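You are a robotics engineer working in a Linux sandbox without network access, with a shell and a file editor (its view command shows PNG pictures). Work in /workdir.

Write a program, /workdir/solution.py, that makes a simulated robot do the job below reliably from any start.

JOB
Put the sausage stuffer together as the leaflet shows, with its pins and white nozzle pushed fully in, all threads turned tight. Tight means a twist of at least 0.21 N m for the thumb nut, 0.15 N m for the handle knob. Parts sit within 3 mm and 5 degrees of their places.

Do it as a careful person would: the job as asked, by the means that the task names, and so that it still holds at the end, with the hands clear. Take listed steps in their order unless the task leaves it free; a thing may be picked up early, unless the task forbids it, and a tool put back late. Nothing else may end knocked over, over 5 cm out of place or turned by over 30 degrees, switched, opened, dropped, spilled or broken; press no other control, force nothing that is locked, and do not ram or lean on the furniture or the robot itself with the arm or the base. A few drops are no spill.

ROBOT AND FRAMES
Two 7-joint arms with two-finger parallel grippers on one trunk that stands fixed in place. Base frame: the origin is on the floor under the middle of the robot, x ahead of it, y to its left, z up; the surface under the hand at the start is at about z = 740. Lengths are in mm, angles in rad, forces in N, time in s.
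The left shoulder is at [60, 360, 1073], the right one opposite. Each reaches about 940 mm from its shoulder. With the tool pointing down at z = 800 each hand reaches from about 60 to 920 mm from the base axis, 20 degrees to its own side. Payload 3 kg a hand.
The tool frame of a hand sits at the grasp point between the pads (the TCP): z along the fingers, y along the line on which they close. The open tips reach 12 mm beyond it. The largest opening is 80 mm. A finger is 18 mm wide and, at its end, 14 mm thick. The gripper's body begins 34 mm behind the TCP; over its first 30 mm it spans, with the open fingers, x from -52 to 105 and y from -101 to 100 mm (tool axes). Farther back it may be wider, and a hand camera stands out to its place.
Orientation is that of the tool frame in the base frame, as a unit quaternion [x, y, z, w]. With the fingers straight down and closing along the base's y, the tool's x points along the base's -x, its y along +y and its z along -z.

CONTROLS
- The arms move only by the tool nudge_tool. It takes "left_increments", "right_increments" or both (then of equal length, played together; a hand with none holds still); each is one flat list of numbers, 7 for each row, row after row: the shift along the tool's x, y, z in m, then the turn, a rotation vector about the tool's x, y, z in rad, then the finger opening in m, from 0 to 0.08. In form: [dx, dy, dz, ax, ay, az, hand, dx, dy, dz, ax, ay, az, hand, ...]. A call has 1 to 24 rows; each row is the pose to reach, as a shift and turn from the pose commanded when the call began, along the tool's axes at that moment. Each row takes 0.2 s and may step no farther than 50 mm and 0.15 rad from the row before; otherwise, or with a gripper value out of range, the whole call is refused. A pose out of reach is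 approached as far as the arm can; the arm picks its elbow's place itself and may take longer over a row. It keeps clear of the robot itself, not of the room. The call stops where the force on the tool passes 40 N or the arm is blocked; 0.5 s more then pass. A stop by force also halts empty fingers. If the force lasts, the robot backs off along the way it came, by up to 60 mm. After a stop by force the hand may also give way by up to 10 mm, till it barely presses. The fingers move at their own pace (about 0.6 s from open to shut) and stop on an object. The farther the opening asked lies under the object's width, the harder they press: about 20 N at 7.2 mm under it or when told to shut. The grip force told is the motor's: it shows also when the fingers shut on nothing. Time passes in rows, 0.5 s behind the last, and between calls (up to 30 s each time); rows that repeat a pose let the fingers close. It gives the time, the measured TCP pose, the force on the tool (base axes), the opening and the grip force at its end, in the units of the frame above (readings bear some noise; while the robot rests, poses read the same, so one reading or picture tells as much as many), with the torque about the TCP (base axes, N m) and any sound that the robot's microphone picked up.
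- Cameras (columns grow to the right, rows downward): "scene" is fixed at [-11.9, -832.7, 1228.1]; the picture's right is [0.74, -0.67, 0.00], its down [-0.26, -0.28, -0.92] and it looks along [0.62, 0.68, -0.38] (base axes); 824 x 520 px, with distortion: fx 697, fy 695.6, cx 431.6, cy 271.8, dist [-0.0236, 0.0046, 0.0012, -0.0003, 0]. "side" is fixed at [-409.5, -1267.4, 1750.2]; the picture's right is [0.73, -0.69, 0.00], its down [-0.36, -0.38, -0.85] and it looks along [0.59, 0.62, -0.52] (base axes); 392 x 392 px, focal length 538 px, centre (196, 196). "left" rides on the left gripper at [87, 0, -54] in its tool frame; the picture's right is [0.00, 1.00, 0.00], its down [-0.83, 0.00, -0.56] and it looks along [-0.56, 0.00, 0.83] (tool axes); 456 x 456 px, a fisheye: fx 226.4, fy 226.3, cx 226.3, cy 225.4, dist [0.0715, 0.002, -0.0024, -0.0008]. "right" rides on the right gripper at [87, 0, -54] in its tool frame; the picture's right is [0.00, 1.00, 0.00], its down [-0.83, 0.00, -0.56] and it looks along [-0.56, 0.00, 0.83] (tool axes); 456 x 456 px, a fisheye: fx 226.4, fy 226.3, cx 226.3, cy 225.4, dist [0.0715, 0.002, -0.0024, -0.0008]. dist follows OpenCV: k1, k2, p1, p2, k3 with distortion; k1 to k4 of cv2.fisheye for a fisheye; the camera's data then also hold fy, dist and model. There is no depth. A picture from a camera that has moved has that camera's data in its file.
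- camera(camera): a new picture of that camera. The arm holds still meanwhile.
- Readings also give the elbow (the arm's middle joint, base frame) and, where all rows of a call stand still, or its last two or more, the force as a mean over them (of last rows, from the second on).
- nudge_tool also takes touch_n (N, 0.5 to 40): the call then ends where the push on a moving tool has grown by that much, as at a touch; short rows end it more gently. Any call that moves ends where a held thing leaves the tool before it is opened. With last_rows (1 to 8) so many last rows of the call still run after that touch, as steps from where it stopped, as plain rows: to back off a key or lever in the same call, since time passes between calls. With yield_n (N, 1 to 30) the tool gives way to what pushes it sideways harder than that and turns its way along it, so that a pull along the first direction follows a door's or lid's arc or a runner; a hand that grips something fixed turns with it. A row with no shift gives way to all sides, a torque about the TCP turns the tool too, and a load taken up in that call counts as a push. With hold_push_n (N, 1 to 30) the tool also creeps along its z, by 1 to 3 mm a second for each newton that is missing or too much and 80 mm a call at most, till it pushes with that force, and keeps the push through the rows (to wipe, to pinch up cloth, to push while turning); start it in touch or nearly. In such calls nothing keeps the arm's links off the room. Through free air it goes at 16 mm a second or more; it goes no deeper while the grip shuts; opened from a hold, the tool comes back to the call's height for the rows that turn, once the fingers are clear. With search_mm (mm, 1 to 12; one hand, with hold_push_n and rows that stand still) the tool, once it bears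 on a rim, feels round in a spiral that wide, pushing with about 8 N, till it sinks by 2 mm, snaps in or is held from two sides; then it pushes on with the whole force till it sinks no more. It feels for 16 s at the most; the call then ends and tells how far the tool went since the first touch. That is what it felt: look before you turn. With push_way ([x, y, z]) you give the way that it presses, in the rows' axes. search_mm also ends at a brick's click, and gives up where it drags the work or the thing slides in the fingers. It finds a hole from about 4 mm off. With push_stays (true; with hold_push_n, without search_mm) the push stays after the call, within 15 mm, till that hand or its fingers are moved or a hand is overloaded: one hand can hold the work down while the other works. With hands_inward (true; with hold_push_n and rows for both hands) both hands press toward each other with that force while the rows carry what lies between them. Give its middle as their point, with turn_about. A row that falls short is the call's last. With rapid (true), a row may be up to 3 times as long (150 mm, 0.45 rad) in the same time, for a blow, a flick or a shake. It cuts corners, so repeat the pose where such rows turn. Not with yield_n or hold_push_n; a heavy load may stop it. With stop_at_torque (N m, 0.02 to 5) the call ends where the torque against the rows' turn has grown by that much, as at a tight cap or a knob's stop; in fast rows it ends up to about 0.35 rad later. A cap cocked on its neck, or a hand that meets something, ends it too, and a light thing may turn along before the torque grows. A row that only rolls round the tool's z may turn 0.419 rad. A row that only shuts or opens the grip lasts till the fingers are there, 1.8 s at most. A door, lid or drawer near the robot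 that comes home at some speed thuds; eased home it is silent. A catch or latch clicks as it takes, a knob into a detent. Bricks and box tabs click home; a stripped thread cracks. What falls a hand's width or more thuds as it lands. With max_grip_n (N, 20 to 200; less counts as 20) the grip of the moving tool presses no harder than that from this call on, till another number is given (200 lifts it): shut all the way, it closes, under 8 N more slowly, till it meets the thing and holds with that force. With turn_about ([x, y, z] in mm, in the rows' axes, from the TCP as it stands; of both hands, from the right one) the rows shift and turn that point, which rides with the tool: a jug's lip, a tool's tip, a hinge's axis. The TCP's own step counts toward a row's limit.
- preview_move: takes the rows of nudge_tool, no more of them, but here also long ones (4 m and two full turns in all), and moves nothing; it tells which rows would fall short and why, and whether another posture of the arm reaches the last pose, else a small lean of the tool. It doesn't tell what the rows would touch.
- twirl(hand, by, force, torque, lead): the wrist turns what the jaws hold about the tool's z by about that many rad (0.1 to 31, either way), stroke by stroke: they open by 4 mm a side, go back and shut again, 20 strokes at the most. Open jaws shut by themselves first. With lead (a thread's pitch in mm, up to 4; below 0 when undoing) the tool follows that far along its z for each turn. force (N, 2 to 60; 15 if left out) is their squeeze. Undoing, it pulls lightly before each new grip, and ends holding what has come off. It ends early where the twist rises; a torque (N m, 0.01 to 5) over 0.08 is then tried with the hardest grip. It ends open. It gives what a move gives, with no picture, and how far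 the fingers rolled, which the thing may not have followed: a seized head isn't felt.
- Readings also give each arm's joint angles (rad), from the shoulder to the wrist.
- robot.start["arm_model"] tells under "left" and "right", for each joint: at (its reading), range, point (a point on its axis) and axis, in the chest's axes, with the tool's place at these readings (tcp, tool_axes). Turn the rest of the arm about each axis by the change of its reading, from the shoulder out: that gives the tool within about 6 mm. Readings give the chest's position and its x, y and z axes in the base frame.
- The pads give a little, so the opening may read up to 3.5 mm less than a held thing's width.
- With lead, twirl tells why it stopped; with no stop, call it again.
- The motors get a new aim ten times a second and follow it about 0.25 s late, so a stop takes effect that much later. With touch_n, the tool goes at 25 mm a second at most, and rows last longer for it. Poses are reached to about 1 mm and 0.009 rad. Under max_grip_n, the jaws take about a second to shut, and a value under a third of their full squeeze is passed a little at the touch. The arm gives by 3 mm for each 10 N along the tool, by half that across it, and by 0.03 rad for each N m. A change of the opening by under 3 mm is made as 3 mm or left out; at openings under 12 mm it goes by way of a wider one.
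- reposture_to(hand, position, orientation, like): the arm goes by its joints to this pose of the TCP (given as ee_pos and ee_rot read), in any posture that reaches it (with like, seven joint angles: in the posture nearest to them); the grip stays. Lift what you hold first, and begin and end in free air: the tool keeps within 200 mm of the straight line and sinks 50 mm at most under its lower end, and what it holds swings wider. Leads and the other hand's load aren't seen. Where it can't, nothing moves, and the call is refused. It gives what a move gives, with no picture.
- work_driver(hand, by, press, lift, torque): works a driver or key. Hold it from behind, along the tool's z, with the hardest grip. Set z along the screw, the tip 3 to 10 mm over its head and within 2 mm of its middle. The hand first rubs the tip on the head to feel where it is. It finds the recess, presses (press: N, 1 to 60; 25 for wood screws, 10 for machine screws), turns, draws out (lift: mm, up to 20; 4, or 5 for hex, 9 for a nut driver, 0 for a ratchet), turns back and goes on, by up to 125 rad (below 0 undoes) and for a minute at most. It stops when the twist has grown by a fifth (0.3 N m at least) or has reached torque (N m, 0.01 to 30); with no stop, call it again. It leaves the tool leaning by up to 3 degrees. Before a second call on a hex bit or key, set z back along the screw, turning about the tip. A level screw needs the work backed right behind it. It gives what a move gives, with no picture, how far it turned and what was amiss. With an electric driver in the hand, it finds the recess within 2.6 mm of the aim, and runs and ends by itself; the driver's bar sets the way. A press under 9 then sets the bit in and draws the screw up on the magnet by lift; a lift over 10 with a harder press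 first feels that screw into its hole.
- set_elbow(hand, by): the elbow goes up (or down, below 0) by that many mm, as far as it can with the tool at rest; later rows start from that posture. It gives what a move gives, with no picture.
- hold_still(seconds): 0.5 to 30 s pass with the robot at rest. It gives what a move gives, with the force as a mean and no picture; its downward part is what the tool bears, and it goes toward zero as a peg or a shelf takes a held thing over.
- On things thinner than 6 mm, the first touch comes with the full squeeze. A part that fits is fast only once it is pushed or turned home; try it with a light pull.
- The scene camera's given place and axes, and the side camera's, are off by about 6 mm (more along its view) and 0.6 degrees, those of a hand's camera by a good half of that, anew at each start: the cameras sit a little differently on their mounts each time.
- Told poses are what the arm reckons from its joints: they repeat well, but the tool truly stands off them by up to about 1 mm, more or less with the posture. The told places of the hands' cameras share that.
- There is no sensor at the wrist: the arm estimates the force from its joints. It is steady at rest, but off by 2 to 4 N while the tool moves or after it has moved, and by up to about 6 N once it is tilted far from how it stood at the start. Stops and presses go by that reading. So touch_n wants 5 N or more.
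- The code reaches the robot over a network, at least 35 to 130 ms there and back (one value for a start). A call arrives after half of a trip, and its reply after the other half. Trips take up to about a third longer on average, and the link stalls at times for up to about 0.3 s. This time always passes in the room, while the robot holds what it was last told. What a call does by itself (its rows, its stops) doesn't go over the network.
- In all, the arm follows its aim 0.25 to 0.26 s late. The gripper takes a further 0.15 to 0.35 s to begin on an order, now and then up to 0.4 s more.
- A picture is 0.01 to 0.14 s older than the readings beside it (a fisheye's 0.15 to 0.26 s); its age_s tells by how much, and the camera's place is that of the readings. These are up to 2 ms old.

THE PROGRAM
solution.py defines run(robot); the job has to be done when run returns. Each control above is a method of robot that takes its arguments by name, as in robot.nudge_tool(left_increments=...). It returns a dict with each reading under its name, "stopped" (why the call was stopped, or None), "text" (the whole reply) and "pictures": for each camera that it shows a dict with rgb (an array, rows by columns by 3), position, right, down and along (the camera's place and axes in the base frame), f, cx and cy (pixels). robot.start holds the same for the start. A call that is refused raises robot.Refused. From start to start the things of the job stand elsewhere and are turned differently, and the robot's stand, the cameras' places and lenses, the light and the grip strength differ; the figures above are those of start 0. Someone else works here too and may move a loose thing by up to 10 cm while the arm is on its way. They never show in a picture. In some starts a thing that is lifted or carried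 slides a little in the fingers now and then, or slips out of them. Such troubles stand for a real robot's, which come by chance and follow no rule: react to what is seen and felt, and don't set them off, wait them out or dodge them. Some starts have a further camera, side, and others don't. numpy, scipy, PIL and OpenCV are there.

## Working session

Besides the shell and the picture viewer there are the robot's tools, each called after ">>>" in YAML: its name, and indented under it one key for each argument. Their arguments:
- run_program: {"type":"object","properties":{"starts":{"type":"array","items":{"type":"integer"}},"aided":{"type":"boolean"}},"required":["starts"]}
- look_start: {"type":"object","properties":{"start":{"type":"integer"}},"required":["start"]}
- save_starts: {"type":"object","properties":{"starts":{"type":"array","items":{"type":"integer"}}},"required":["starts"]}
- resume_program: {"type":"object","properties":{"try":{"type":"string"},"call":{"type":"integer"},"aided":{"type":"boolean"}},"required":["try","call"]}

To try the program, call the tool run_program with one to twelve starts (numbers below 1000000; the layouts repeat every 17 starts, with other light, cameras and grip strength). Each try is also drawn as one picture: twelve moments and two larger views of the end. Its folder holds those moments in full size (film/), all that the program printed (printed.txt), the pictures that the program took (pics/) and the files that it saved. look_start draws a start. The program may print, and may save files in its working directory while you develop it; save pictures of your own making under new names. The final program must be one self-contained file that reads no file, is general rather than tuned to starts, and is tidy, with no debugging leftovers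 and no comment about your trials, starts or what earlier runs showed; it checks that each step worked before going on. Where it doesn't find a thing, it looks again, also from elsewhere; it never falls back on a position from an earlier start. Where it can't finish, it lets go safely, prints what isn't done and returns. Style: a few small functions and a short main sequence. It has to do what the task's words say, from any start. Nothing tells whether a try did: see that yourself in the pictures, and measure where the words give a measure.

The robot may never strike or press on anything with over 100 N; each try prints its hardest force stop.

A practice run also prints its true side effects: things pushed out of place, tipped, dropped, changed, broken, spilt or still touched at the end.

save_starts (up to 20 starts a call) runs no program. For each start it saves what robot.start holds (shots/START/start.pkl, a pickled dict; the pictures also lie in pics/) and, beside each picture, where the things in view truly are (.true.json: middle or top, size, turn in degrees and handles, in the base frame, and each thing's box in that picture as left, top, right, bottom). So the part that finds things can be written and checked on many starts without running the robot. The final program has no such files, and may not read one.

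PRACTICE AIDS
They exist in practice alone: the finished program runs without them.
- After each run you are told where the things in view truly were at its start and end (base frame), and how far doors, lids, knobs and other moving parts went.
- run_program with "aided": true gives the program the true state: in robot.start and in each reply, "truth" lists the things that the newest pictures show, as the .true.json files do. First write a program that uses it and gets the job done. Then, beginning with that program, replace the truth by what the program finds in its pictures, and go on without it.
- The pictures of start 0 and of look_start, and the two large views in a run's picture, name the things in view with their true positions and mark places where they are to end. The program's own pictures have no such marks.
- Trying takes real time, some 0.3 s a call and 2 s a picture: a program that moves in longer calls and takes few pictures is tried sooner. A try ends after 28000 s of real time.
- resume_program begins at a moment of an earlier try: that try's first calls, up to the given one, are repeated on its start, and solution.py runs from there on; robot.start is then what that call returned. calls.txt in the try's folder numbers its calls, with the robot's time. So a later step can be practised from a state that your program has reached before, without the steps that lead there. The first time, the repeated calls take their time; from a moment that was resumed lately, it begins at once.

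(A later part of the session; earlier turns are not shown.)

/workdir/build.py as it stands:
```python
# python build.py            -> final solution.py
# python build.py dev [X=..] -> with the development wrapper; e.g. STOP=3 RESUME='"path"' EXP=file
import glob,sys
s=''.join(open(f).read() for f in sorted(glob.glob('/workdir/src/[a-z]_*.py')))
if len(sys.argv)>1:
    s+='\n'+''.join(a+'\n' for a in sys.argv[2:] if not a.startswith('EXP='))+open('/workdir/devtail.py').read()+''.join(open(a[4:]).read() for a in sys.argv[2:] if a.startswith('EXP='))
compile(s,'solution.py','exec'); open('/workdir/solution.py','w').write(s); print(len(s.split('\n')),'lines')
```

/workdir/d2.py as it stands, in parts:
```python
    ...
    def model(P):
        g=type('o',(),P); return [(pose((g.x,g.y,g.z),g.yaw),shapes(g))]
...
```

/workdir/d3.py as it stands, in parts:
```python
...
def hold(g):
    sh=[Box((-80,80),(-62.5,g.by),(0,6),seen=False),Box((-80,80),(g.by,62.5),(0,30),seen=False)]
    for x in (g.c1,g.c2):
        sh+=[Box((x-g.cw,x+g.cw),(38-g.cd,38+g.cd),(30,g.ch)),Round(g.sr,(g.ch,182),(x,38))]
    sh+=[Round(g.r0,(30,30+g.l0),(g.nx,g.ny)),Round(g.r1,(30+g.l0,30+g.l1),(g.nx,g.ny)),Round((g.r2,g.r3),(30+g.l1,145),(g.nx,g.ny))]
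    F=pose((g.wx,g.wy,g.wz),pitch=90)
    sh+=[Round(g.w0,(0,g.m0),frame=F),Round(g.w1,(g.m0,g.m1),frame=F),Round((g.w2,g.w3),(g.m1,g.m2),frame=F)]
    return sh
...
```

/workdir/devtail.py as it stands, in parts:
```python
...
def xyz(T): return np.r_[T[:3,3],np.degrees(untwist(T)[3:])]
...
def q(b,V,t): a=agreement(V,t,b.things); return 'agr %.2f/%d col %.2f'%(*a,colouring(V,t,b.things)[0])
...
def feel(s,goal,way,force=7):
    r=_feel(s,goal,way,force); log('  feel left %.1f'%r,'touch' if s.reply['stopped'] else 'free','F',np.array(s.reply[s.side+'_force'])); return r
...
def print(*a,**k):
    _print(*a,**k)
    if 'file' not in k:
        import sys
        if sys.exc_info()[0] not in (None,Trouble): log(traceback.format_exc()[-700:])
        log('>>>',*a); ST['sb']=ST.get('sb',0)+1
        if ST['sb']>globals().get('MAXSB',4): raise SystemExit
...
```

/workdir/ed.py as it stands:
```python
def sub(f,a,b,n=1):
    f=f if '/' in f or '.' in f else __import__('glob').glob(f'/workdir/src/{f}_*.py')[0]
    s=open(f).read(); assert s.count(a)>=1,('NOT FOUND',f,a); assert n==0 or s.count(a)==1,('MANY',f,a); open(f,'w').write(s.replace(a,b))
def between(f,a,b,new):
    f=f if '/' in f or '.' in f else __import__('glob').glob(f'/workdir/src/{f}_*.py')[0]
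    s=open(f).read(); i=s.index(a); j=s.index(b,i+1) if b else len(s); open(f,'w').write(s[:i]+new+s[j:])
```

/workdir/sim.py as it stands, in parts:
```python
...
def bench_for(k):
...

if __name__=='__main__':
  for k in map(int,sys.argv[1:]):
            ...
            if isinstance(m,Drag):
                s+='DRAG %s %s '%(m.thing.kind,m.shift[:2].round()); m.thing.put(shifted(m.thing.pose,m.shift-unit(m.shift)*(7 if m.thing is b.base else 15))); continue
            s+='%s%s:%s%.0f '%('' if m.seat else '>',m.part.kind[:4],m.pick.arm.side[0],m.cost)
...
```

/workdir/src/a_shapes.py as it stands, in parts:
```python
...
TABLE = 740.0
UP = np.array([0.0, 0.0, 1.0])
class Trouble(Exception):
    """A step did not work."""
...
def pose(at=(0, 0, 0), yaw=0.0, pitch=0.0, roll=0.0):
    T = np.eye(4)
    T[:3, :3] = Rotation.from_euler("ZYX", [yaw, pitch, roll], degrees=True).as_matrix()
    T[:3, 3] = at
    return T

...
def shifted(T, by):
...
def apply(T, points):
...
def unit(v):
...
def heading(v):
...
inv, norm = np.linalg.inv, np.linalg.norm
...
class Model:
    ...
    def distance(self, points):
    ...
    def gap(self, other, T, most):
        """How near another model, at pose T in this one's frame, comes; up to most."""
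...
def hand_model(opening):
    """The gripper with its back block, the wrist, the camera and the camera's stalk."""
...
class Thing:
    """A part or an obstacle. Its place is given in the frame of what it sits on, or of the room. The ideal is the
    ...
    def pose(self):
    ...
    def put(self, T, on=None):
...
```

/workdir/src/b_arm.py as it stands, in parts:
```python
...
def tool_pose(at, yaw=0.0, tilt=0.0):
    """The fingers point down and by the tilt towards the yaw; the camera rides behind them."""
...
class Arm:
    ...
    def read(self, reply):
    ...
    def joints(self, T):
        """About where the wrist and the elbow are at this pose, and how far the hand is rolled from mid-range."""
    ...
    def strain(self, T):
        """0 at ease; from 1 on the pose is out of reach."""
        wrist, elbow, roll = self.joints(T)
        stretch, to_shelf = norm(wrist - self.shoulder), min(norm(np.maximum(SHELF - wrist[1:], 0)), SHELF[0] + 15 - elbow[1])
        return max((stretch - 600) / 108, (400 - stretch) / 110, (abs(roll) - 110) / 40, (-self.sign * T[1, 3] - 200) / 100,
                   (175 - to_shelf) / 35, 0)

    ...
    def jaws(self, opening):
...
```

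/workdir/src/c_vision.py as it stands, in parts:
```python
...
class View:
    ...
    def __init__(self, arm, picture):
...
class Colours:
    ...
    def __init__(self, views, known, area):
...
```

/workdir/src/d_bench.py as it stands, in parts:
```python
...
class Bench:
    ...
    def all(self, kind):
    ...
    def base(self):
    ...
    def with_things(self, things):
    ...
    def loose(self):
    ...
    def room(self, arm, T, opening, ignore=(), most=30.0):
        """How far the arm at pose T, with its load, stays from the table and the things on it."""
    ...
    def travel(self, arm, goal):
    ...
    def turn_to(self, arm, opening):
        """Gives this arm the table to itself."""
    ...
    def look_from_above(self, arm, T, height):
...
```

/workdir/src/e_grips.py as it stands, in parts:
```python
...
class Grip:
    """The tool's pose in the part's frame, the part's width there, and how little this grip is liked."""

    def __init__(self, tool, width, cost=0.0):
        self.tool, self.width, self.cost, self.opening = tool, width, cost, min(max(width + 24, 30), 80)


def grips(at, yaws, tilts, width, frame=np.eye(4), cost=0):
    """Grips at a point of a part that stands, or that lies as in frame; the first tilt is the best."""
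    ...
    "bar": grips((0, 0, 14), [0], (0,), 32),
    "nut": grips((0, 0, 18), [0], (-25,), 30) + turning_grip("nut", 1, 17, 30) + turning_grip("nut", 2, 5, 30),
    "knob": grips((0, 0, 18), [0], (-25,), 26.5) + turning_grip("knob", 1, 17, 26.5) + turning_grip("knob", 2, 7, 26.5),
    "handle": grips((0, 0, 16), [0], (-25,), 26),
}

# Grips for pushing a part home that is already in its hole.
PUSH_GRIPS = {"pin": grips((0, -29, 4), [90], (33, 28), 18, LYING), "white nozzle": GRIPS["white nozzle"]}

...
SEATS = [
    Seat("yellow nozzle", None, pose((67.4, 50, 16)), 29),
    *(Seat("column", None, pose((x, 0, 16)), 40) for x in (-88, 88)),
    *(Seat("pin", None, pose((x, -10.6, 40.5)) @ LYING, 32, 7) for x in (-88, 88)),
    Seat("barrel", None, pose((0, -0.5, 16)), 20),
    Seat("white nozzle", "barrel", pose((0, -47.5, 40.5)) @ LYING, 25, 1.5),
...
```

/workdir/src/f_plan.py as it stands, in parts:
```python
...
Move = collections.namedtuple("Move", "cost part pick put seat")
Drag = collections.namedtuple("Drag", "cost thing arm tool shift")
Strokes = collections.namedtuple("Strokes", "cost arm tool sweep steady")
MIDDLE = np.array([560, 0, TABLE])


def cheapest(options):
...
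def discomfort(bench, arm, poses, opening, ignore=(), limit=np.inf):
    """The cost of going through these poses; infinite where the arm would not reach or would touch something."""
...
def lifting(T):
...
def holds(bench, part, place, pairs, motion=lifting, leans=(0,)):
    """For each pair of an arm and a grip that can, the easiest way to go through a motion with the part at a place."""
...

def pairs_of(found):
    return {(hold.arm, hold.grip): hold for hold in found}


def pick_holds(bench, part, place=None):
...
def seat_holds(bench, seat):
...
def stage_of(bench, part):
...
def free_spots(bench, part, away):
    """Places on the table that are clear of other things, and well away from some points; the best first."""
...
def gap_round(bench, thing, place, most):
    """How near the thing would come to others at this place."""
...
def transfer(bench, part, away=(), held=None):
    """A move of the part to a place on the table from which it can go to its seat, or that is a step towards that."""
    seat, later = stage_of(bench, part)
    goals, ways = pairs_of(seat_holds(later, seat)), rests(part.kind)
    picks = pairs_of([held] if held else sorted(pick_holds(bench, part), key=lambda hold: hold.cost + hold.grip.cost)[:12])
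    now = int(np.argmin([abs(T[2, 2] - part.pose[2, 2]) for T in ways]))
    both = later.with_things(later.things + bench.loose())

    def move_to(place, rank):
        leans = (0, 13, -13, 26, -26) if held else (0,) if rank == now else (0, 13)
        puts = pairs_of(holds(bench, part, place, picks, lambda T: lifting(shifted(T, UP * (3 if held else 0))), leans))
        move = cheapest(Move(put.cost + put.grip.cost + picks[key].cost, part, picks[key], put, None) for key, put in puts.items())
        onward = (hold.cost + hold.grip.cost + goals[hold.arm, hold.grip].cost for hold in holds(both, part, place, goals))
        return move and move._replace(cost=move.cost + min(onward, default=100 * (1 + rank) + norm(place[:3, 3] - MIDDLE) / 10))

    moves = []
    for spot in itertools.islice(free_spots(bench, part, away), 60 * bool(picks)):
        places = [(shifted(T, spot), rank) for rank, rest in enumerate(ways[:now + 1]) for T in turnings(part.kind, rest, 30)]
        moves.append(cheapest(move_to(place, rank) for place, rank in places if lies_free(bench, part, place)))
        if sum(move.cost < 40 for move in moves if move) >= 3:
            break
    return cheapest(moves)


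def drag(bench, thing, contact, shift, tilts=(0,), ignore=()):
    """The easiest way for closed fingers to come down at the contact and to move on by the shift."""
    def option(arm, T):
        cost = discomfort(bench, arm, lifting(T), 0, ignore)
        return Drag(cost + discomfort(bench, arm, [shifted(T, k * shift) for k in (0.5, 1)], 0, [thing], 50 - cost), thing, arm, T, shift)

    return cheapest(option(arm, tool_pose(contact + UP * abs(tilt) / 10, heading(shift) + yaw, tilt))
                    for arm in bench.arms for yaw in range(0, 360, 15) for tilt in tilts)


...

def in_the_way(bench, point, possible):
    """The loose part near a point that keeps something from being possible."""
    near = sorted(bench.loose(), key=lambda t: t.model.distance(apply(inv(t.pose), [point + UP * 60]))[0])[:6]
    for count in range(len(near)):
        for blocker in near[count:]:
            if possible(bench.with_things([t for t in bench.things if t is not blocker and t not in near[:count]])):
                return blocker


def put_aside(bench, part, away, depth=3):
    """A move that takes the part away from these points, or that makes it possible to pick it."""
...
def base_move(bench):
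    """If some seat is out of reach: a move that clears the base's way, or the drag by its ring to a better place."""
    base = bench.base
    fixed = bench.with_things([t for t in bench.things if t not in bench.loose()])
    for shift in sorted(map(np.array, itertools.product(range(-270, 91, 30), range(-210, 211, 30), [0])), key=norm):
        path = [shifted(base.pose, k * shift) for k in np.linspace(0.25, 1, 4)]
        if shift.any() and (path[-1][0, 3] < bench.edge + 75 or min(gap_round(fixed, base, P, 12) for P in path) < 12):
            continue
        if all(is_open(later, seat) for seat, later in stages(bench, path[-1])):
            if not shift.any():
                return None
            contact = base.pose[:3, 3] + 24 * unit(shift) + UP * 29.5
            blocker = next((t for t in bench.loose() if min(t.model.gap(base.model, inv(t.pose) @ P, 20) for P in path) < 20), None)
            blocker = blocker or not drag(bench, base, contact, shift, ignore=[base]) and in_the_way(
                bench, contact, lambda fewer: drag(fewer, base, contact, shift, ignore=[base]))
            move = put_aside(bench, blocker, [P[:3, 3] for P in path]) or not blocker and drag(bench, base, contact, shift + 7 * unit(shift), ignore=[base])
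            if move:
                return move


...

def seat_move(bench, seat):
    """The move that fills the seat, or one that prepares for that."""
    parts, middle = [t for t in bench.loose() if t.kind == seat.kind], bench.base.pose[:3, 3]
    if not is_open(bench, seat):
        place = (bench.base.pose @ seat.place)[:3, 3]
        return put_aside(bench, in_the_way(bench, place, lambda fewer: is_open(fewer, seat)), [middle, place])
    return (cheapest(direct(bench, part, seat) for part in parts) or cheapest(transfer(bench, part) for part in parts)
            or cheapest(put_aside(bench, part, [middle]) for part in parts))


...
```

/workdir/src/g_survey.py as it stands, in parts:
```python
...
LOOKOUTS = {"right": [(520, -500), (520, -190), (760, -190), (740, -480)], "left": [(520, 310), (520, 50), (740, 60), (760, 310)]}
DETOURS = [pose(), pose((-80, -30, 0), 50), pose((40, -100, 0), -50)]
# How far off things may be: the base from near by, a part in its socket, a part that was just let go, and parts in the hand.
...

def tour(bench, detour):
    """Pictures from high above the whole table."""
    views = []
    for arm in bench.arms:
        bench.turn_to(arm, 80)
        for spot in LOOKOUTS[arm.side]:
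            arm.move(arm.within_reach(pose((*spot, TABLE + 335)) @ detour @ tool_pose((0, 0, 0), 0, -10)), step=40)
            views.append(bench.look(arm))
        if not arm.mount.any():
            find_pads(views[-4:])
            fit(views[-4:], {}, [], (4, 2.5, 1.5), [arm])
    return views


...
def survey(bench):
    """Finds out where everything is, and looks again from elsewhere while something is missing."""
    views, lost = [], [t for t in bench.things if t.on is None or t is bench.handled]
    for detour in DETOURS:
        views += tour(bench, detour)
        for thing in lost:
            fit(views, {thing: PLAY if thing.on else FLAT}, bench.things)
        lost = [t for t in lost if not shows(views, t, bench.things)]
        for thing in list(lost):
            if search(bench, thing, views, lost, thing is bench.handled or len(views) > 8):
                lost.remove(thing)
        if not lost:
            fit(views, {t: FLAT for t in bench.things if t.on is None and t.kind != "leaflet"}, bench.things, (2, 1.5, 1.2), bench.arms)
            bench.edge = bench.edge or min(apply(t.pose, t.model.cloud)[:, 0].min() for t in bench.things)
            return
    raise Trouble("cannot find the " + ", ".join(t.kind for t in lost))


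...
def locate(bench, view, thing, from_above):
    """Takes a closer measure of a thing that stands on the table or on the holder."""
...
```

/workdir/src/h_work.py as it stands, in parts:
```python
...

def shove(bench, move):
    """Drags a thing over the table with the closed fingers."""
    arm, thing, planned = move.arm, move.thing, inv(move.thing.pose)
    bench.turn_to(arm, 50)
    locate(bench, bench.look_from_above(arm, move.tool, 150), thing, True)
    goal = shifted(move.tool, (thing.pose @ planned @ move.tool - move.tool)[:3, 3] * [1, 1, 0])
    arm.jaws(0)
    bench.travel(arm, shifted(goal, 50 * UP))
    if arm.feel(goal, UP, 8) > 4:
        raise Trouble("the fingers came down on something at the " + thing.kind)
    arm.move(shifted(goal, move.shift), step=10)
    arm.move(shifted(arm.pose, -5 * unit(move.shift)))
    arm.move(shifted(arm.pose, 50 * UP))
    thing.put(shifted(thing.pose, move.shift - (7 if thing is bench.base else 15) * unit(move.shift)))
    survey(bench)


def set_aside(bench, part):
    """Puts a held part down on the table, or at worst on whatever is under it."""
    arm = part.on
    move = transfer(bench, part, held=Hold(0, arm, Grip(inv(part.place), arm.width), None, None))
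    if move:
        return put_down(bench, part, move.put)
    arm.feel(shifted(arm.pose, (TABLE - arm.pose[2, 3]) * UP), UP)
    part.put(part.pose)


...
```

View /workdir/v/top.png

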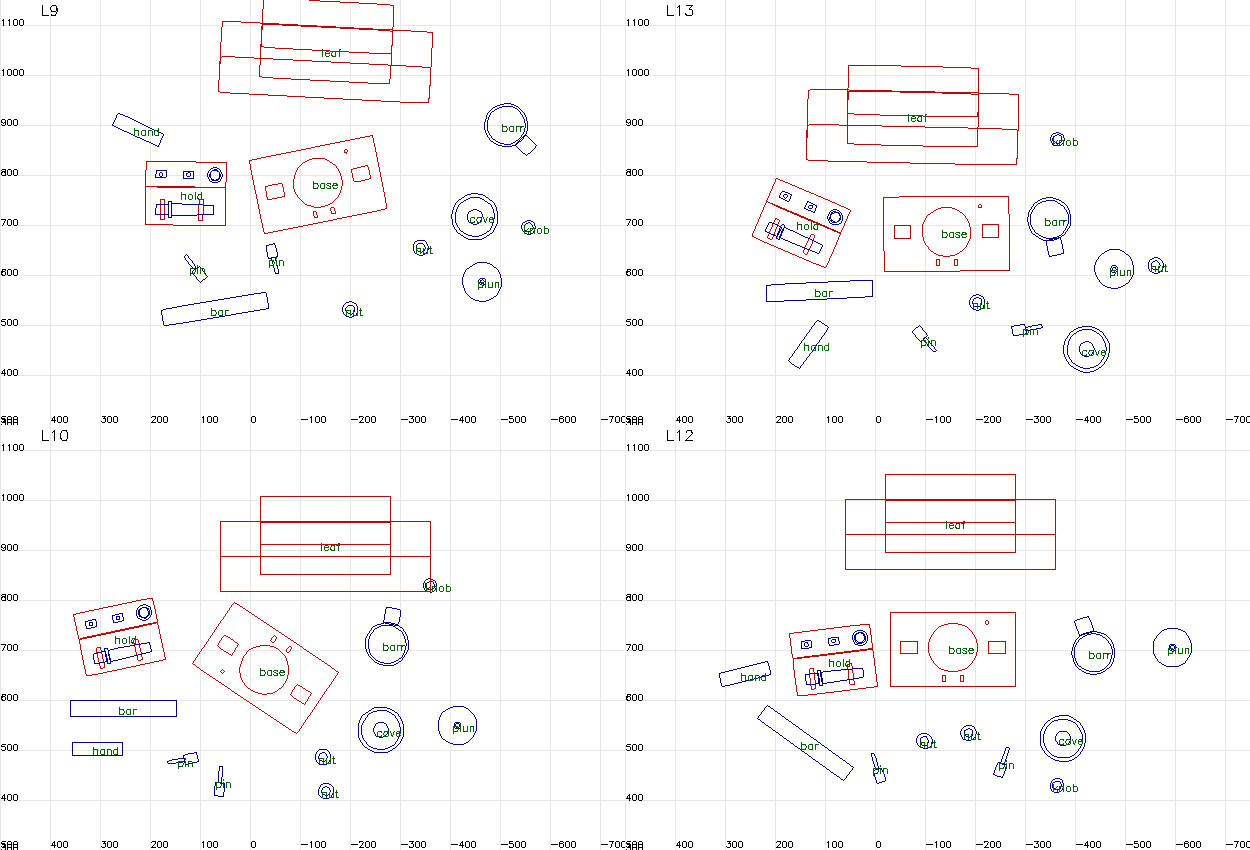

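```bash
cd /workdir; export OMP_NUM_THREADS=1; cat v/o1.txt; python - <<'E'
exec(open('ed.py').read())
sub('e','''
# Grips for pushing a part home''','''# Grips on the end of a long part, to slide it over the table. The hand may lean sideways to reach farther.
SLIDE_GRIPS = {
    kind: [Grip(tool_pose((end, 0, 13.5 + 0.72 * abs(lean)), yaw) @ pose(roll=lean), width, abs(lean))
           for end in ends for yaw in (0, 180) for lean in (0, 6, -6, most, -most)]
    for kind, ends, width, most in (("bar", (70, 92), 32, 8), ("handle", (0, 35), 26, 13))
}
# Grips for pushing a part home''')
sub('f','"cost thing arm tool shift")','"cost thing arm tool opening shift slack")')
between('f','def drag(bench','def in_the_way','''def drag(bench, thing, contact, shift, slack, tilts=(0,), ignore=()):
    """The easiest way for closed fingers to come down at the contact, take up the slack and push the thing by the shift."""
    def option(arm, T):
        cost = discomfort(bench, arm, lifting(T), 0, ignore)
        cost += discomfort(bench, arm, [shifted(T, k * (shift + slack * unit(shift))) for k in (0.5, 1)], 0, [thing], 50 - cost)
        return Drag(cost, thing, arm, T, 0, shift, slack)

    return cheapest(option(arm, tool_pose(contact + UP * abs(tilt) / 10, heading(shift) + yaw, tilt))
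                    for arm in bench.arms for yaw in range(0, 360, 15) for tilt in tilts)


def slide(bench, part, shift):
    """The easiest way to pinch a long part and to slide it by the shift."""
    pairs = itertools.product(bench.arms, SLIDE_GRIPS.get(part.kind, []))
    return cheapest(Drag(hold.cost + hold.grip.cost, part, hold.arm, hold.tool, hold.grip.opening, shift, 0) for hold in holds(
        bench, part, part.pose, pairs, lambda T: [*lifting(T), shifted(T, shift / 2), *lifting(shifted(T, shift))]))


def drag_free(bench, part, depth):
    """The first of so many drags that take a low part to where a hand can grip it."""
    later, others = stage_of(bench, part)[1], [t for t in bench.things if t is not part]
    middle, is_low = apply(part.pose, part.model.middle), apply(part.pose, part.model.cloud)[:, 2].max() < TABLE + 45

    def option(way, length):
        places = [shifted(part.pose, k * length * way) for k in (0.3, 0.6, 0.8, 1)]
        if min(gap_round(bench, part, P, 6) for P in places) >= 6 and (depth > 1 or all(any(pick_holds(later, part, P)) for P in places[2:])):
            behind = next(k for k in range(200) if part.model.distance(apply(inv(part.pose), [middle - k * way]))[0] > 28)
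            contact, moved = [*(middle - behind * way)[:2], TABLE + 15], Thing(part.kind, places[-1])
            move = slide(bench, part, length * way) or drag(bench, part, contact, length * way, 15, (0, 15, 28, -16, -28, -42))
            return move and (depth == 1 or drag_free(bench.with_things(others + [moved]), moved, depth - 1)) and move

    for length in (35, 55, 80, 110, 145) if part.on is None and is_low else ():
        move = cheapest(option(pose(yaw=heading(part.pose[:, 0]) + yaw)[:3, 0], length) for yaw in range(0, 360, 18))
        if move:
            return move


''')
between('f','            contact = base.pose[:3, 3] + 24','            if move:\n                return move\n\n\ndef early','''            contact = base.pose[:3, 3] + 24 * unit(shift) + UP * 29.5
            dragging = functools.partial(drag, thing=base, contact=contact, shift=shift, slack=7, ignore=[base])
            blocker = next((t for t in bench.loose() if min(t.model.gap(base.model, inv(t.pose) @ P, 20) for P in path) < 20), None)
            blocker = blocker or not dragging(bench) and in_the_way(bench, contact, dragging)
            move = put_aside(bench, blocker, [P[:3, 3] for P in path]) if blocker else dragging(bench)
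''')
between('h','def shove(','def set_aside','''def shove(bench, move):
    """Drags a thing over the table, before the closed fingers or between them."""
    arm, thing, planned, way = move.arm, move.thing, inv(move.thing.pose), unit(move.shift)
    bench.turn_to(arm, 50)
    locate(bench, bench.look_from_above(arm, move.tool, 150), thing, True)
    goal = shifted(move.tool, (thing.pose @ planned @ move.tool - move.tool)[:3, 3] * [1, 1, 0])
    arm.jaws(move.opening)
    bench.travel(arm, shifted(goal, 50 * UP))
    if arm.feel(goal, UP, 8) > 4:
        raise Trouble("the fingers came down on something at the " + thing.kind)
    arm.jaws(0)
    arm.move(shifted(goal, move.shift + move.slack * way), step=10)
    thing.put(shifted(thing.pose, move.shift))
    arm.jaws(move.opening)
    arm.move(shifted(arm.pose, -5 * way))
    arm.move(shifted(arm.pose, 50 * UP))
    survey(bench)


''')
sub('sim.py',"m.thing.put(shifted(m.thing.pose,m.shift-unit(m.shift)*(7 if m.thing is b.base else 15)))","s+='(o%d c%.0f) '%(m.opening,m.cost); m.thing.put(shifted(m.thing.pose,m.shift))")
E
pkill -f sim.py; (timeout 570 python sim.py 9 1 > v/o1.txt 2>&1 &) ; timeout 570 python sim.py 5 2 3 0 > v/o2.txt 2>&1; cat v/o1.txt v/o2.txt
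```

```text
11 base [746. -62.] -82: >hand:r8 DRAG base [-37.   0.] yell:l9 colu:l4 colu:l8 pin:l3 >pin:r6 pin:r3 barr:r3 whit:l5 plun:r3 cove:r2 >bar:l10 bar:r7 nut:l2 (l135) nut:r4 (r135) hand:r3 knob:r2 (l90)  29s
5 base [743. -25.] -96: yell:l10 colu:l3 colu:l7 pin:l4 >pin:r7 pin:r4 barr:r2 >whit:l3 whit:l2 plun:r6 cove:r2 TROUBLE bar no way to bring the bar to its place 120s
2 base [ 623. -170.] 125: DRAG base [-30  90] (o0 c0) yell:l2 colu:l3 colu:l0 >pin:l13 pin:r10 >pin:l19 pin:l3 barr:r2 whit:l3 plun:r0 >cove:r3 cove:l3 bar:l6 nut:r1 (r90) nut:l2 (l135) hand:r2 knob:r1 (l90)  33s
3 base [679. -27.] -175: >pin:l15 DRAG base [-30   0] (o0 c0) yell:l3 colu:l4 colu:l0 pin:l4 pin:l3 barr:r0 whit:l6 plun:r0 cove:r6 bar:l5 nut:r4 (r135) >nut:r2 nut:r1 (r90) hand:r2 knob:r2 (l45)  27s
0 base [ 640. -150.] -90: >nut:l9 yell:r3 colu:l1 colu:r8 >pin:l8 pin:l3 >barr:r0 >pin:l13 pin:r4 barr:r0 whit:r4 plun:r0 cove:r2 bar:r10 nut:r1 (r135) >nut:l1 nut:r1 (r135) hand:r2 knob:r1 (l90)  30s
```

```bash
cd /workdir; export OMP_NUM_THREADS=1; pkill -f sim.py; cat > v/q.py <<'E'
exec(open('/workdir/sim.py').read().split("if __name__")[0])
def why(b,arm,T,opening,ignore):
    r=[(round(b.with_things([b.base,t]).room(arm,T,opening,[b.base]+list(ignore) if t is not b.base else ignore)),t.kind) for t in b.things if t not in ignore]
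    return 'strain %.2f'%arm.strain(T),sorted(r)[:3]
def upto(b,kind):
    for seat in SEATS:
        if seat.kind==kind: return b
        t=next(t for t in b.loose() if t.kind==seat.kind); t.put(b.base.pose@seat.place,b.base)
E
python - <<'E'
exec(open('/workdir/v/q.py').read())
b=upto(bench_for(5),'pin'); bar=b.all('bar')[0]; l=b.arms[1]
print(xyz(bar.pose))
for g in SLIDE_GRIPS['bar']:
    for sp in (0,180):
        T=bar.pose@pose(yaw=sp)@g.tool
        if l.strain(T)<1.3 and T[1,3]>230: print(T[:3,3].round(),T[:3,2].round(2),heading(-T[:3,0]).round(),why(b,l,T,g.opening,[bar]))
b=bench_for(9); 
for k in ('handle','barrel'):
    t=b.all(k)[0]; t0=time.time(); print(k,[(h.arm.side,round(h.cost)) for h in pick_holds(stage_of(b,t)[1],t)],time.time()-t0)
t0=time.time(); m=base_move(b); print(m and (type(m).__name__,m[1].kind),time.time()-t0)
b=bench_for(13); t=b.all('knob')[0]; print('knob',[(h.arm.side,round(h.cost)) for h in pick_holds(stage_of(b,t)[1],t)])
r=b.arms[0]
for yaw in range(0,360,45):
  for tilt in (25,-25):
    T=tool_pose(t.pose[:3,3]+UP*18,yaw,tilt)
    if r.strain(T)<1.2: print(yaw,tilt,why(stage_of(b,t)[1],r,T,50,[t]))
E
```

```text
[873. 230. 740.  -0.  -0. -91.]
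[874. 300. 754.] [ 0.  0. -1.] 89.0 ('strain 1.27', [(-1, 'leaflet'), (4, 'barrel'), (4, 'base')])
[874. 300. 758.] [ 0.1  -0.   -0.99] 89.0 ('strain 1.09', [(0, 'leaflet'), (4, 'barrel'), (4, 'base')])
[874. 300. 759.] [ 0.14 -0.   -0.99] 89.0 ('strain 1.03', [(0, 'leaflet'), (5, 'barrel'), (5, 'base')])
[874. 300. 754.] [-0. -0. -1.] -91.0 ('strain 1.27', [(-1, 'leaflet'), (4, 'barrel'), (4, 'base')])
[874. 300. 758.] [ 0.1  -0.   -0.99] -91.0 ('strain 1.09', [(0, 'leaflet'), (4, 'barrel'), (4, 'base')])
[874. 300. 759.] [ 0.14 -0.   -0.99] -91.0 ('strain 1.03', [(0, 'leaflet'), (5, 'barrel'), (5, 'base')])
[875. 322. 754.] [ 0.  0. -1.] 89.0 ('strain 1.26', [(4, 'barrel'), (4, 'base'), (4, 'column')])
[875. 322. 758.] [ 0.1  -0.   -0.99] 89.0 ('strain 1.08', [(4, 'barrel'), (4, 'base'), (4, 'column')])
[875. 322. 759.] [ 0.14 -0.   -0.99] 89.0 ('strain 1.02', [(5, 'barrel'), (5, 'base'), (5, 'column')])
[875. 322. 754.] [-0. -0. -1.] -91.0 ('strain 1.26', [(4, 'barrel'), (4, 'base'), (4, 'column')])
[875. 322. 758.] [ 0.1  -0.   -0.99] -91.0 ('strain 1.08', [(4, 'barrel'), (4, 'base'), (4, 'column')])
[875. 322. 759.] [ 0.14 -0.   -0.99] -91.0 ('strain 1.02', [(5, 'barrel'), (5, 'base'), (5, 'column')])
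handle [] 0.0030028820037841797
barrel [('right', 5), ('right', 5), ('right', 5), ('right', 6), ('right', 6)] 0.028288841247558594
None 1.058718204498291
knob []
0 25 ('strain 0.61', [(-19, 'leaflet'), (-15, 'bar'), (-10, 'nut')])
45 25 ('strain 0.79', [(10, 'bar'), (10, 'barrel'), (10, 'base')])
135 -25 ('strain 0.78', [(-53, 'bar'), (-51, 'nut'), (-39, 'column')])
180 -25 ('strain 0.64', [(-19, 'leaflet'), (-15, 'bar'), (-10, 'nut')])
315 25 ('strain 0.78', [(-53, 'bar'), (-51, 'nut'), (-39, 'column')])
```

```bash
cd /workdir; export OMP_NUM_THREADS=1; python - <<'E'
exec(open('ed.py').read())
sub('e','Grip(tool_pose((end, 0, 13.5 + 0.72 * abs(lean)), yaw) @ pose(roll=lean), width, abs(lean))','Grip(tool_pose((end, 0, 13.5 + 0.8 * abs(lean)), yaw) @ pose((0, 0.7 * lean, 0), roll=lean), width, abs(lean))')
sub('e','"nut": grips((0, 0, 18), [0], (-25,), 30)','"nut": grips((0, 0, 18), [0], (-25, 25), 30)')
sub('e','"knob": grips((0, 0, 18), [0], (-25,), 26.5)','"knob": grips((0, 0, 18), [0], (-25, 25), 26.5)')
sub('e','"handle": grips((0, 0, 16), [0], (-25,), 26)','"handle": grips((0, 0, 16), [0], (-25, 25), 26)')
E
python - <<'E'
exec(open('/workdir/v/q.py').read())
b=upto(bench_for(5),'pin'); bar=b.all('bar')[0]; l=b.arms[1]
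for g in SLIDE_GRIPS['bar']:
    for sp in (0,180):
        T=bar.pose@pose(yaw=sp)@g.tool
        if l.strain(T)<1.05 and T[1,3]>230: print(T[:3,3].round(),T[:3,2].round(2),heading(-T[:3,0]).round(),why(b,l,T,g.opening,[bar]))
t0=time.time(); m=drag_free(b,bar,1); print(m,time.time()-t0)
for stage in('yellow nozzle','pin'):
  b=upto(bench_for(9),stage); t=b.all('handle')[0]; l=b.arms[1]
  for g in SLIDE_GRIPS['handle']:
    for sp in (0,180):
        T=t.pose@pose(yaw=sp)@g.tool
        if l.strain(T)<1.1: print(T[:3,3].round(),T[:3,2].round(2),heading(-T[:3,0]).round(),why(b,l,T,g.opening,[t]))
  t0=time.time(); m=drag_free(b,t,1); print(m,time.time()-t0)
E
```

```text
[870. 300. 758.] [ 0.1  -0.   -0.99] 89.0 ('strain 1.05', [(0, 'leaflet'), (6, 'barrel'), (6, 'base')])
[869. 300. 760.] [ 0.14 -0.   -0.99] 89.0 ('strain 0.98', [(0, 'leaflet'), (7, 'barrel'), (7, 'base')])
[870. 300. 758.] [ 0.1  -0.   -0.99] -91.0 ('strain 1.05', [(0, 'leaflet'), (6, 'barrel'), (6, 'base')])
[869. 300. 760.] [ 0.14 -0.   -0.99] -91.0 ('strain 0.98', [(0, 'leaflet'), (7, 'barrel'), (7, 'base')])
[870. 322. 758.] [ 0.1  -0.   -0.99] 89.0 ('strain 1.04', [(6, 'barrel'), (6, 'base'), (6, 'column')])
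[869. 322. 760.] [ 0.14 -0.   -0.99] 89.0 ('strain 0.97', [(7, 'barrel'), (7, 'base'), (7, 'column')])
[870. 322. 758.] [ 0.1  -0.   -0.99] -91.0 ('strain 1.04', [(6, 'barrel'), (6, 'base'), (6, 'column')])
[869. 322. 760.] [ 0.14 -0.   -0.99] -91.0 ('strain 0.97', [(7, 'barrel'), (7, 'base'), (7, 'column')])
Drag(cost=np.float64(15.415467345814662), thing=<__main__.Thing object at 0x7fe8068e40d0>, arm=<__main__.Arm object at 0x7fe81ab68a50>, tool=array([[  0.02,   0.99,   0.14, 869.01],
       [  1.  ,  -0.02,  -0.  , 322.08],
       [ -0.  ,   0.14,  -0.99, 759.9 ],
       [  0.  ,   0.  ,   0.  ,   1.  ]]), opening=56, shift=array([-42.39, 138.66,   0.  ]), slack=0) 0.3915271759033203
[882. 228. 764.] [ 0.2  -0.09 -0.97] 65.0 ('strain 1.05', [(1, 'column'), (7, 'column'), (10, 'bar')])
[882. 228. 764.] [ 0.2  -0.09 -0.97] -115.0 ('strain 1.05', [(10, 'bar'), (10, 'barrel'), (10, 'base')])
[882. 228. 764.] [ 0.2  -0.09 -0.97] 65.0 ('strain 1.05', [(1, 'column'), (7, 'column'), (10, 'bar')])
[882. 228. 764.] [ 0.2  -0.09 -0.97] -115.0 ('strain 1.05', [(10, 'bar'), (10, 'barrel'), (10, 'base')])
[867. 196. 764.] [ 0.2  -0.09 -0.97] -115.0 ('strain 0.97', [(-17, 'column'), (-4, 'holder'), (10, 'bar')])
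[867. 196. 764.] [ 0.2  -0.09 -0.97] 65.0 ('strain 0.97', [(-17, 'column'), (-12, 'column'), (-4, 'holder')])
None 1.4132046699523926
[882. 228. 764.] [ 0.2  -0.09 -0.97] 65.0 ('strain 1.05', [(10, 'bar'), (10, 'barrel'), (10, 'base')])
[882. 228. 764.] [ 0.2  -0.09 -0.97] -115.0 ('strain 1.05', [(10, 'bar'), (10, 'barrel'), (10, 'base')])
[882. 228. 764.] [ 0.2  -0.09 -0.97] 65.0 ('strain 1.05', [(10, 'bar'), (10, 'barrel'), (10, 'base')])
[882. 228. 764.] [ 0.2  -0.09 -0.97] -115.0 ('strain 1.05', [(10, 'bar'), (10, 'barrel'), (10, 'base')])
[867. 196. 764.] [ 0.2  -0.09 -0.97] -115.0 ('strain 0.97', [(-4, 'holder'), (10, 'bar'), (10, 'barrel')])
[867. 196. 764.] [ 0.2  -0.09 -0.97] 65.0 ('strain 0.97', [(-4, 'holder'), (10, 'bar'), (10, 'barrel')])
None 1.5380640029907227
```

```bash
cd /workdir; export OMP_NUM_THREADS=1; python - <<'E'
exec(open('ed.py').read())
between('e','# Grips on the end of a long part','# Grips for pushing','''# Grips for sliding a long part over the table.
SLIDE_GRIPS = {"bar": low_grips((45, 70, 92), 32, (0, 5, -5, 8, -8)), "handle": low_grips((0, 30), 26, (0, 7, -7, 12, -12))}
''')
sub('e','''GRIPS = {
    "yellow nozzle": grips((0, 0, 86)''','''def low_grips(places, width, leans):
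    """Grips along a flat part with the fingertips just over the table. The hand may lean sideways to reach farther."""
    found = []
    for x, yaw, tilt, lean in itertools.product(places, (0, 180), (0, 20, -20), leans):
        T = tool_pose((x, 0, 0), yaw, tilt) @ pose((0, 0.35 * lean, 0), roll=lean)
        lowest = apply(T, hand_model(width + 16).cloud)[:, 2].min()
        found.append(Grip(shifted(T, UP * (1.2 - lowest)), width, abs(lean) + abs(tilt) / 8, 16))
    return found


GRIPS = {
    "yellow nozzle": grips((0, 0, 86)''')
sub('e','''    def __init__(self, tool, width, cost=0.0):
        self.tool, self.width, self.cost, self.opening = tool, width, cost, min(max(width + 24, 30), 80)''','''    def __init__(self, tool, width, cost=0.0, spare=24):
        self.tool, self.width, self.cost, self.opening = tool, width, cost, min(max(width + spare, 30), 80)''')
between('f','def slide(bench','def drag_free','''def slide(bench, part, hold, shift):
    """The move that slides a part by the shift in this hold."""
    poses = [shifted(hold.tool, shift / 2), *lifting(shifted(hold.tool, shift))]
    cost = hold.cost + hold.grip.cost + discomfort(bench, hold.arm, poses, hold.grip.opening, [part])
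    return Drag(cost, part, hold.arm, hold.tool, hold.grip.opening, shift, 0)


''')
sub('f','''            move = slide(bench, part, length * way) or drag(bench, part, contact, length * way, 15, (0, 15, 28, -16, -28, -42))
''','''            move = (cheapest(slide(bench, part, hold, length * way) for hold in pinches)
                    or drag(bench, part, contact, length * way, 15, (0, 15, 28, -16, -28)))
''')
sub('f','''[:, 2].max() < TABLE + 45
''','''[:, 2].max() < TABLE + 45
    pinches = best_of(holds(bench, part, part.pose, itertools.product(bench.arms, SLIDE_GRIPS.get(part.kind, []))), 6)
''')
sub('f','''def pairs_of(found):''','''def best_of(found, count):
    return sorted(found, key=lambda hold: hold.cost + hold.grip.cost)[:count]


def pairs_of(found):''')
sub('f','sorted(pick_holds(bench, part), key=lambda hold: hold.cost + hold.grip.cost)[:12]','best_of(pick_holds(bench, part), 12)')
sub('b','(stretch - 600) / 108','(stretch - 600) / 111')
E
(timeout 570 python sim.py 9 1 > v/o1.txt 2>&1 &) ; timeout 570 python sim.py 5 13 > v/o2.txt 2>&1; sleep 20; cat v/o1.txt v/o2.txt
```

```text
9 base [ 785. -136.] -78: yell:r8 colu:l9 DRAG handle [-59.  55.] (o42 c31) colu:r11 pin:r3 >pin:r6 pin:r3 barr:r8 whit:r8 plun:r3 cove:r3 bar:r8 nut:r5 (r135) nut:r3 (r135) >hand:l13 hand:r5 knob:r4 (r90)  43s
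1 base [ 676. -140.] -88: >nut:l7 DRAG base [-30   0] (o0 c0) >barr:r1 >pin:r14 yell:r9 colu:l1 colu:r7 pin:r3 >pin:r8 pin:r4 barr:r0 whit:r3 plun:r2 cove:r2 >bar:r11 bar:r5 nut:r1 (r135) >nut:l1 nut:r1 (r135) hand:r2 knob:r2 (l90)  33s
5 base [743. -25.] -96: yell:l10 colu:l3 colu:l6 DRAG bar [-32. 105.] (o48 c25) pin:l4 >pin:r7 pin:r4 barr:r2 >whit:l3 whit:l2 plun:r6 cove:r2 >bar:l136 >bar:l131 >bar:l131 >bar:l131 >bar:l131 >bar:l131 >bar:l131 >bar:l131 >bar:l131 >bar:l131 >bar:l131 >bar:l131 TROUBLE bar loop 44s
13 base [ 687. -143.] -89: >nut:r1 DRAG base [-30   0] (o0 c0) yell:r4 colu:l1 colu:l8 pin:l4 pin:l10 barr:r0 whit:l3 plun:r0 cove:r2 bar:r6 nut:r1 (r135) nut:r1 (r135) hand:r2 >knob:r11 knob:r1 (l90)  24s
```

```bash
cd /workdir; export OMP_NUM_THREADS=1; python - <<'E'
exec(open('/workdir/v/q.py').read())
b=upto(bench_for(5),'bar'); bar=b.all('bar')[0]; r,l=b.arms; bar.put(shifted(bar.pose,(-32,105,0)))
seat=SEATS[9]; print(b.edge,[(h.arm.side,h.cost,h.tool[:3,3].round(),heading(-h.tool[:3,0]).round()) for h in seat_holds(b,seat)])
print([(h.arm.side,h.cost,h.tool[:3,3].round(),heading(-h.tool[:3,0]).round()) for h in pick_holds(b,bar)])
for sp in (0,180):
  for a in b.arms:
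    T=b.base.pose@seat.place@pose(yaw=sp)@GRIPS['bar'][0].tool
    for up in (0,43,86): P=shifted(T,UP*up); print(sp,a.side,P[:3,3].round(),heading(-P[:3,0]).round(),why(b,a,P,56,[bar]),a.joints(P)[2].round())
print([s[:2] for s in itertools.islice(free_spots(b,bar,()),60)])
E
```

```text
525.3343006513663 [('right', np.float64(8.238409945933462), array([747.,  12., 920.]), np.float64(84.0))]
[('left', np.float64(7.663974677232741), array([842., 373., 754.]), np.float64(89.0)), ('left', np.float64(6.75084197904274), array([841., 335., 754.]), np.float64(-91.0))]
0 right [739. -63. 920.] -96.0 ('strain 1.37', [(4, 'plunger'), (30, 'barrel'), (30, 'base')]) -165.0
0 right [739. -63. 962.] -96.0 ('strain 1.37', [(21, 'plunger'), (30, 'barrel'), (30, 'base')]) -165.0
0 right [ 739.  -63. 1006.] -96.0 ('strain 1.37', [(30, 'barrel'), (30, 'base'), (30, 'column')]) -165.0
0 left [739. -63. 920.] -96.0 ('strain 1.03', [(4, 'plunger'), (30, 'barrel'), (30, 'base')]) -19.0
0 left [739. -63. 962.] -96.0 ('strain 1.07', [(21, 'plunger'), (30, 'barrel'), (30, 'base')]) -19.0
0 left [ 739.  -63. 1006.] -96.0 ('strain 1.13', [(30, 'barrel'), (30, 'base'), (30, 'column')]) -19.0
180 right [747.  12. 920.] 84.0 ('strain 0.86', [(4, 'plunger'), (30, 'barrel'), (30, 'base')]) 11.0
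180 right [747.  12. 962.] 84.0 ('strain 0.90', [(21, 'plunger'), (30, 'barrel'), (30, 'base')]) 11.0
180 right [ 747.   12. 1006.] 84.0 ('strain 0.97', [(30, 'barrel'), (30, 'base'), (30, 'column')]) 11.0
180 left [747.  12. 920.] 84.0 ('strain 1.15', [(4, 'plunger'), (30, 'barrel'), (30, 'base')]) 156.0
180 left [747.  12. 962.] 84.0 ('strain 1.15', [(21, 'plunger'), (30, 'barrel'), (30, 'base')]) 156.0
180 left [ 747.   12. 1006.] 84.0 ('strain 1.15', [(30, 'barrel'), (30, 'base'), (30, 'column')]) 156.0
[array([551.33, 225.  ]), array([ 676.33, -250.  ]), array([551.33, 300.  ]), array([ 601.33, -300.  ]), array([ 751.33, -250.  ]), array([ 701.33, -300.  ]), array([ 651.33, -325.  ]), array([601.33, 200.  ]), array([ 776.33, -300.  ]), array([ 726.33, -350.  ]), array([ 676.33, -375.  ]), array([ 776.33, -375.  ]), array([ 651.33, -425.  ]), array([ 726.33, -425.  ]), array([ 626.33, -475.  ]), array([ 701.33, -475.  ]), array([ 776.33, -450.  ]), array([ 576.33, -500.  ]), array([ 651.33, -525.  ]), array([ 751.33, -500.  ]), array([576.33, 350.  ]), array([ 551.33, -550.  ]), array([ 576.33, -125.  ]), array([ 701.33, -550.  ]), array([ 601.33, -575.  ]), array([ 626.33, -225.  ]), array([ 551.33, -275.  ]), array([ 776.33, -550.  ]), array([626.33, 150.  ]), array([ 651.33, -600.  ]), array([ 726.33, -600.  ]), array([601.33, 275.  ]), array([ 701.33, -200.  ]), array([551.33,  50.  ]), array([601.33, -75.  ]), array([551.33, 150.  ]), array([776.33, 150.  ]), array([ 601.33, -175.  ]), array([ 776.33, -200.  ]), array([ 601.33, -375.  ]), array([651.33, 100.  ]), array([651.33, 225.  ]), array([ 551.33, -350.  ]), array([ 551.33, -450.  ])]
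```

```bash
cd /workdir; export OMP_NUM_THREADS=1; python - <<'E'
exec(open('ed.py').read())
sub('f','''def seat_move(bench, seat):''','''def hand_over(bench, part):
    """The part's transfer; where the room for a good one is lacking, a move that makes such room."""
    def is_good(move):
        return move and move.cost < DETOUR

    move = transfer(bench, part)
    if move and not is_good(move):
        blocker = in_the_way(bench, MIDDLE, lambda fewer: part in fewer.things and is_good(transfer(fewer, part)))
        return put_aside(bench, blocker, [MIDDLE]) or move
    return move


def seat_move(bench, seat):''')
sub('f','cheapest(transfer(bench, part) for part in parts)','cheapest(hand_over(bench, part) for part in parts)')
sub('f','default=100 * (1 + rank)','default=DETOUR * (1 + rank)')
sub('f','MIDDLE = np.array([560, 0, TABLE])\n','MIDDLE = np.array([560, 0, TABLE])  # where both hands reach\nDETOUR = 100  # the cost of having to put a part down once more\n')
sub('g','DETOURS = ','OUTLOOKS = '); sub('g','for detour in DETOURS:','for outlook in OUTLOOKS:'); sub('g','tour(bench, detour)','tour(bench, outlook)',0); sub('g','@ detour @','@ outlook @')
E
timeout 570 python sim.py 5; python build.py dev MAXT=4500
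```

```text
5 base [743. -25.] -96: yell:l10 colu:l3 colu:l6 DRAG bar [-32. 105.] (o48 c25) pin:l4 >pin:r7 pin:r4 barr:r2 >whit:l3 whit:l2 plun:r6 cove:r2 >hand:r8 >bar:l20 bar:r11 nut:l3 (l135) nut:r1 (r135) hand:r5 knob:r4 (l90)  32s
1677 lines
```

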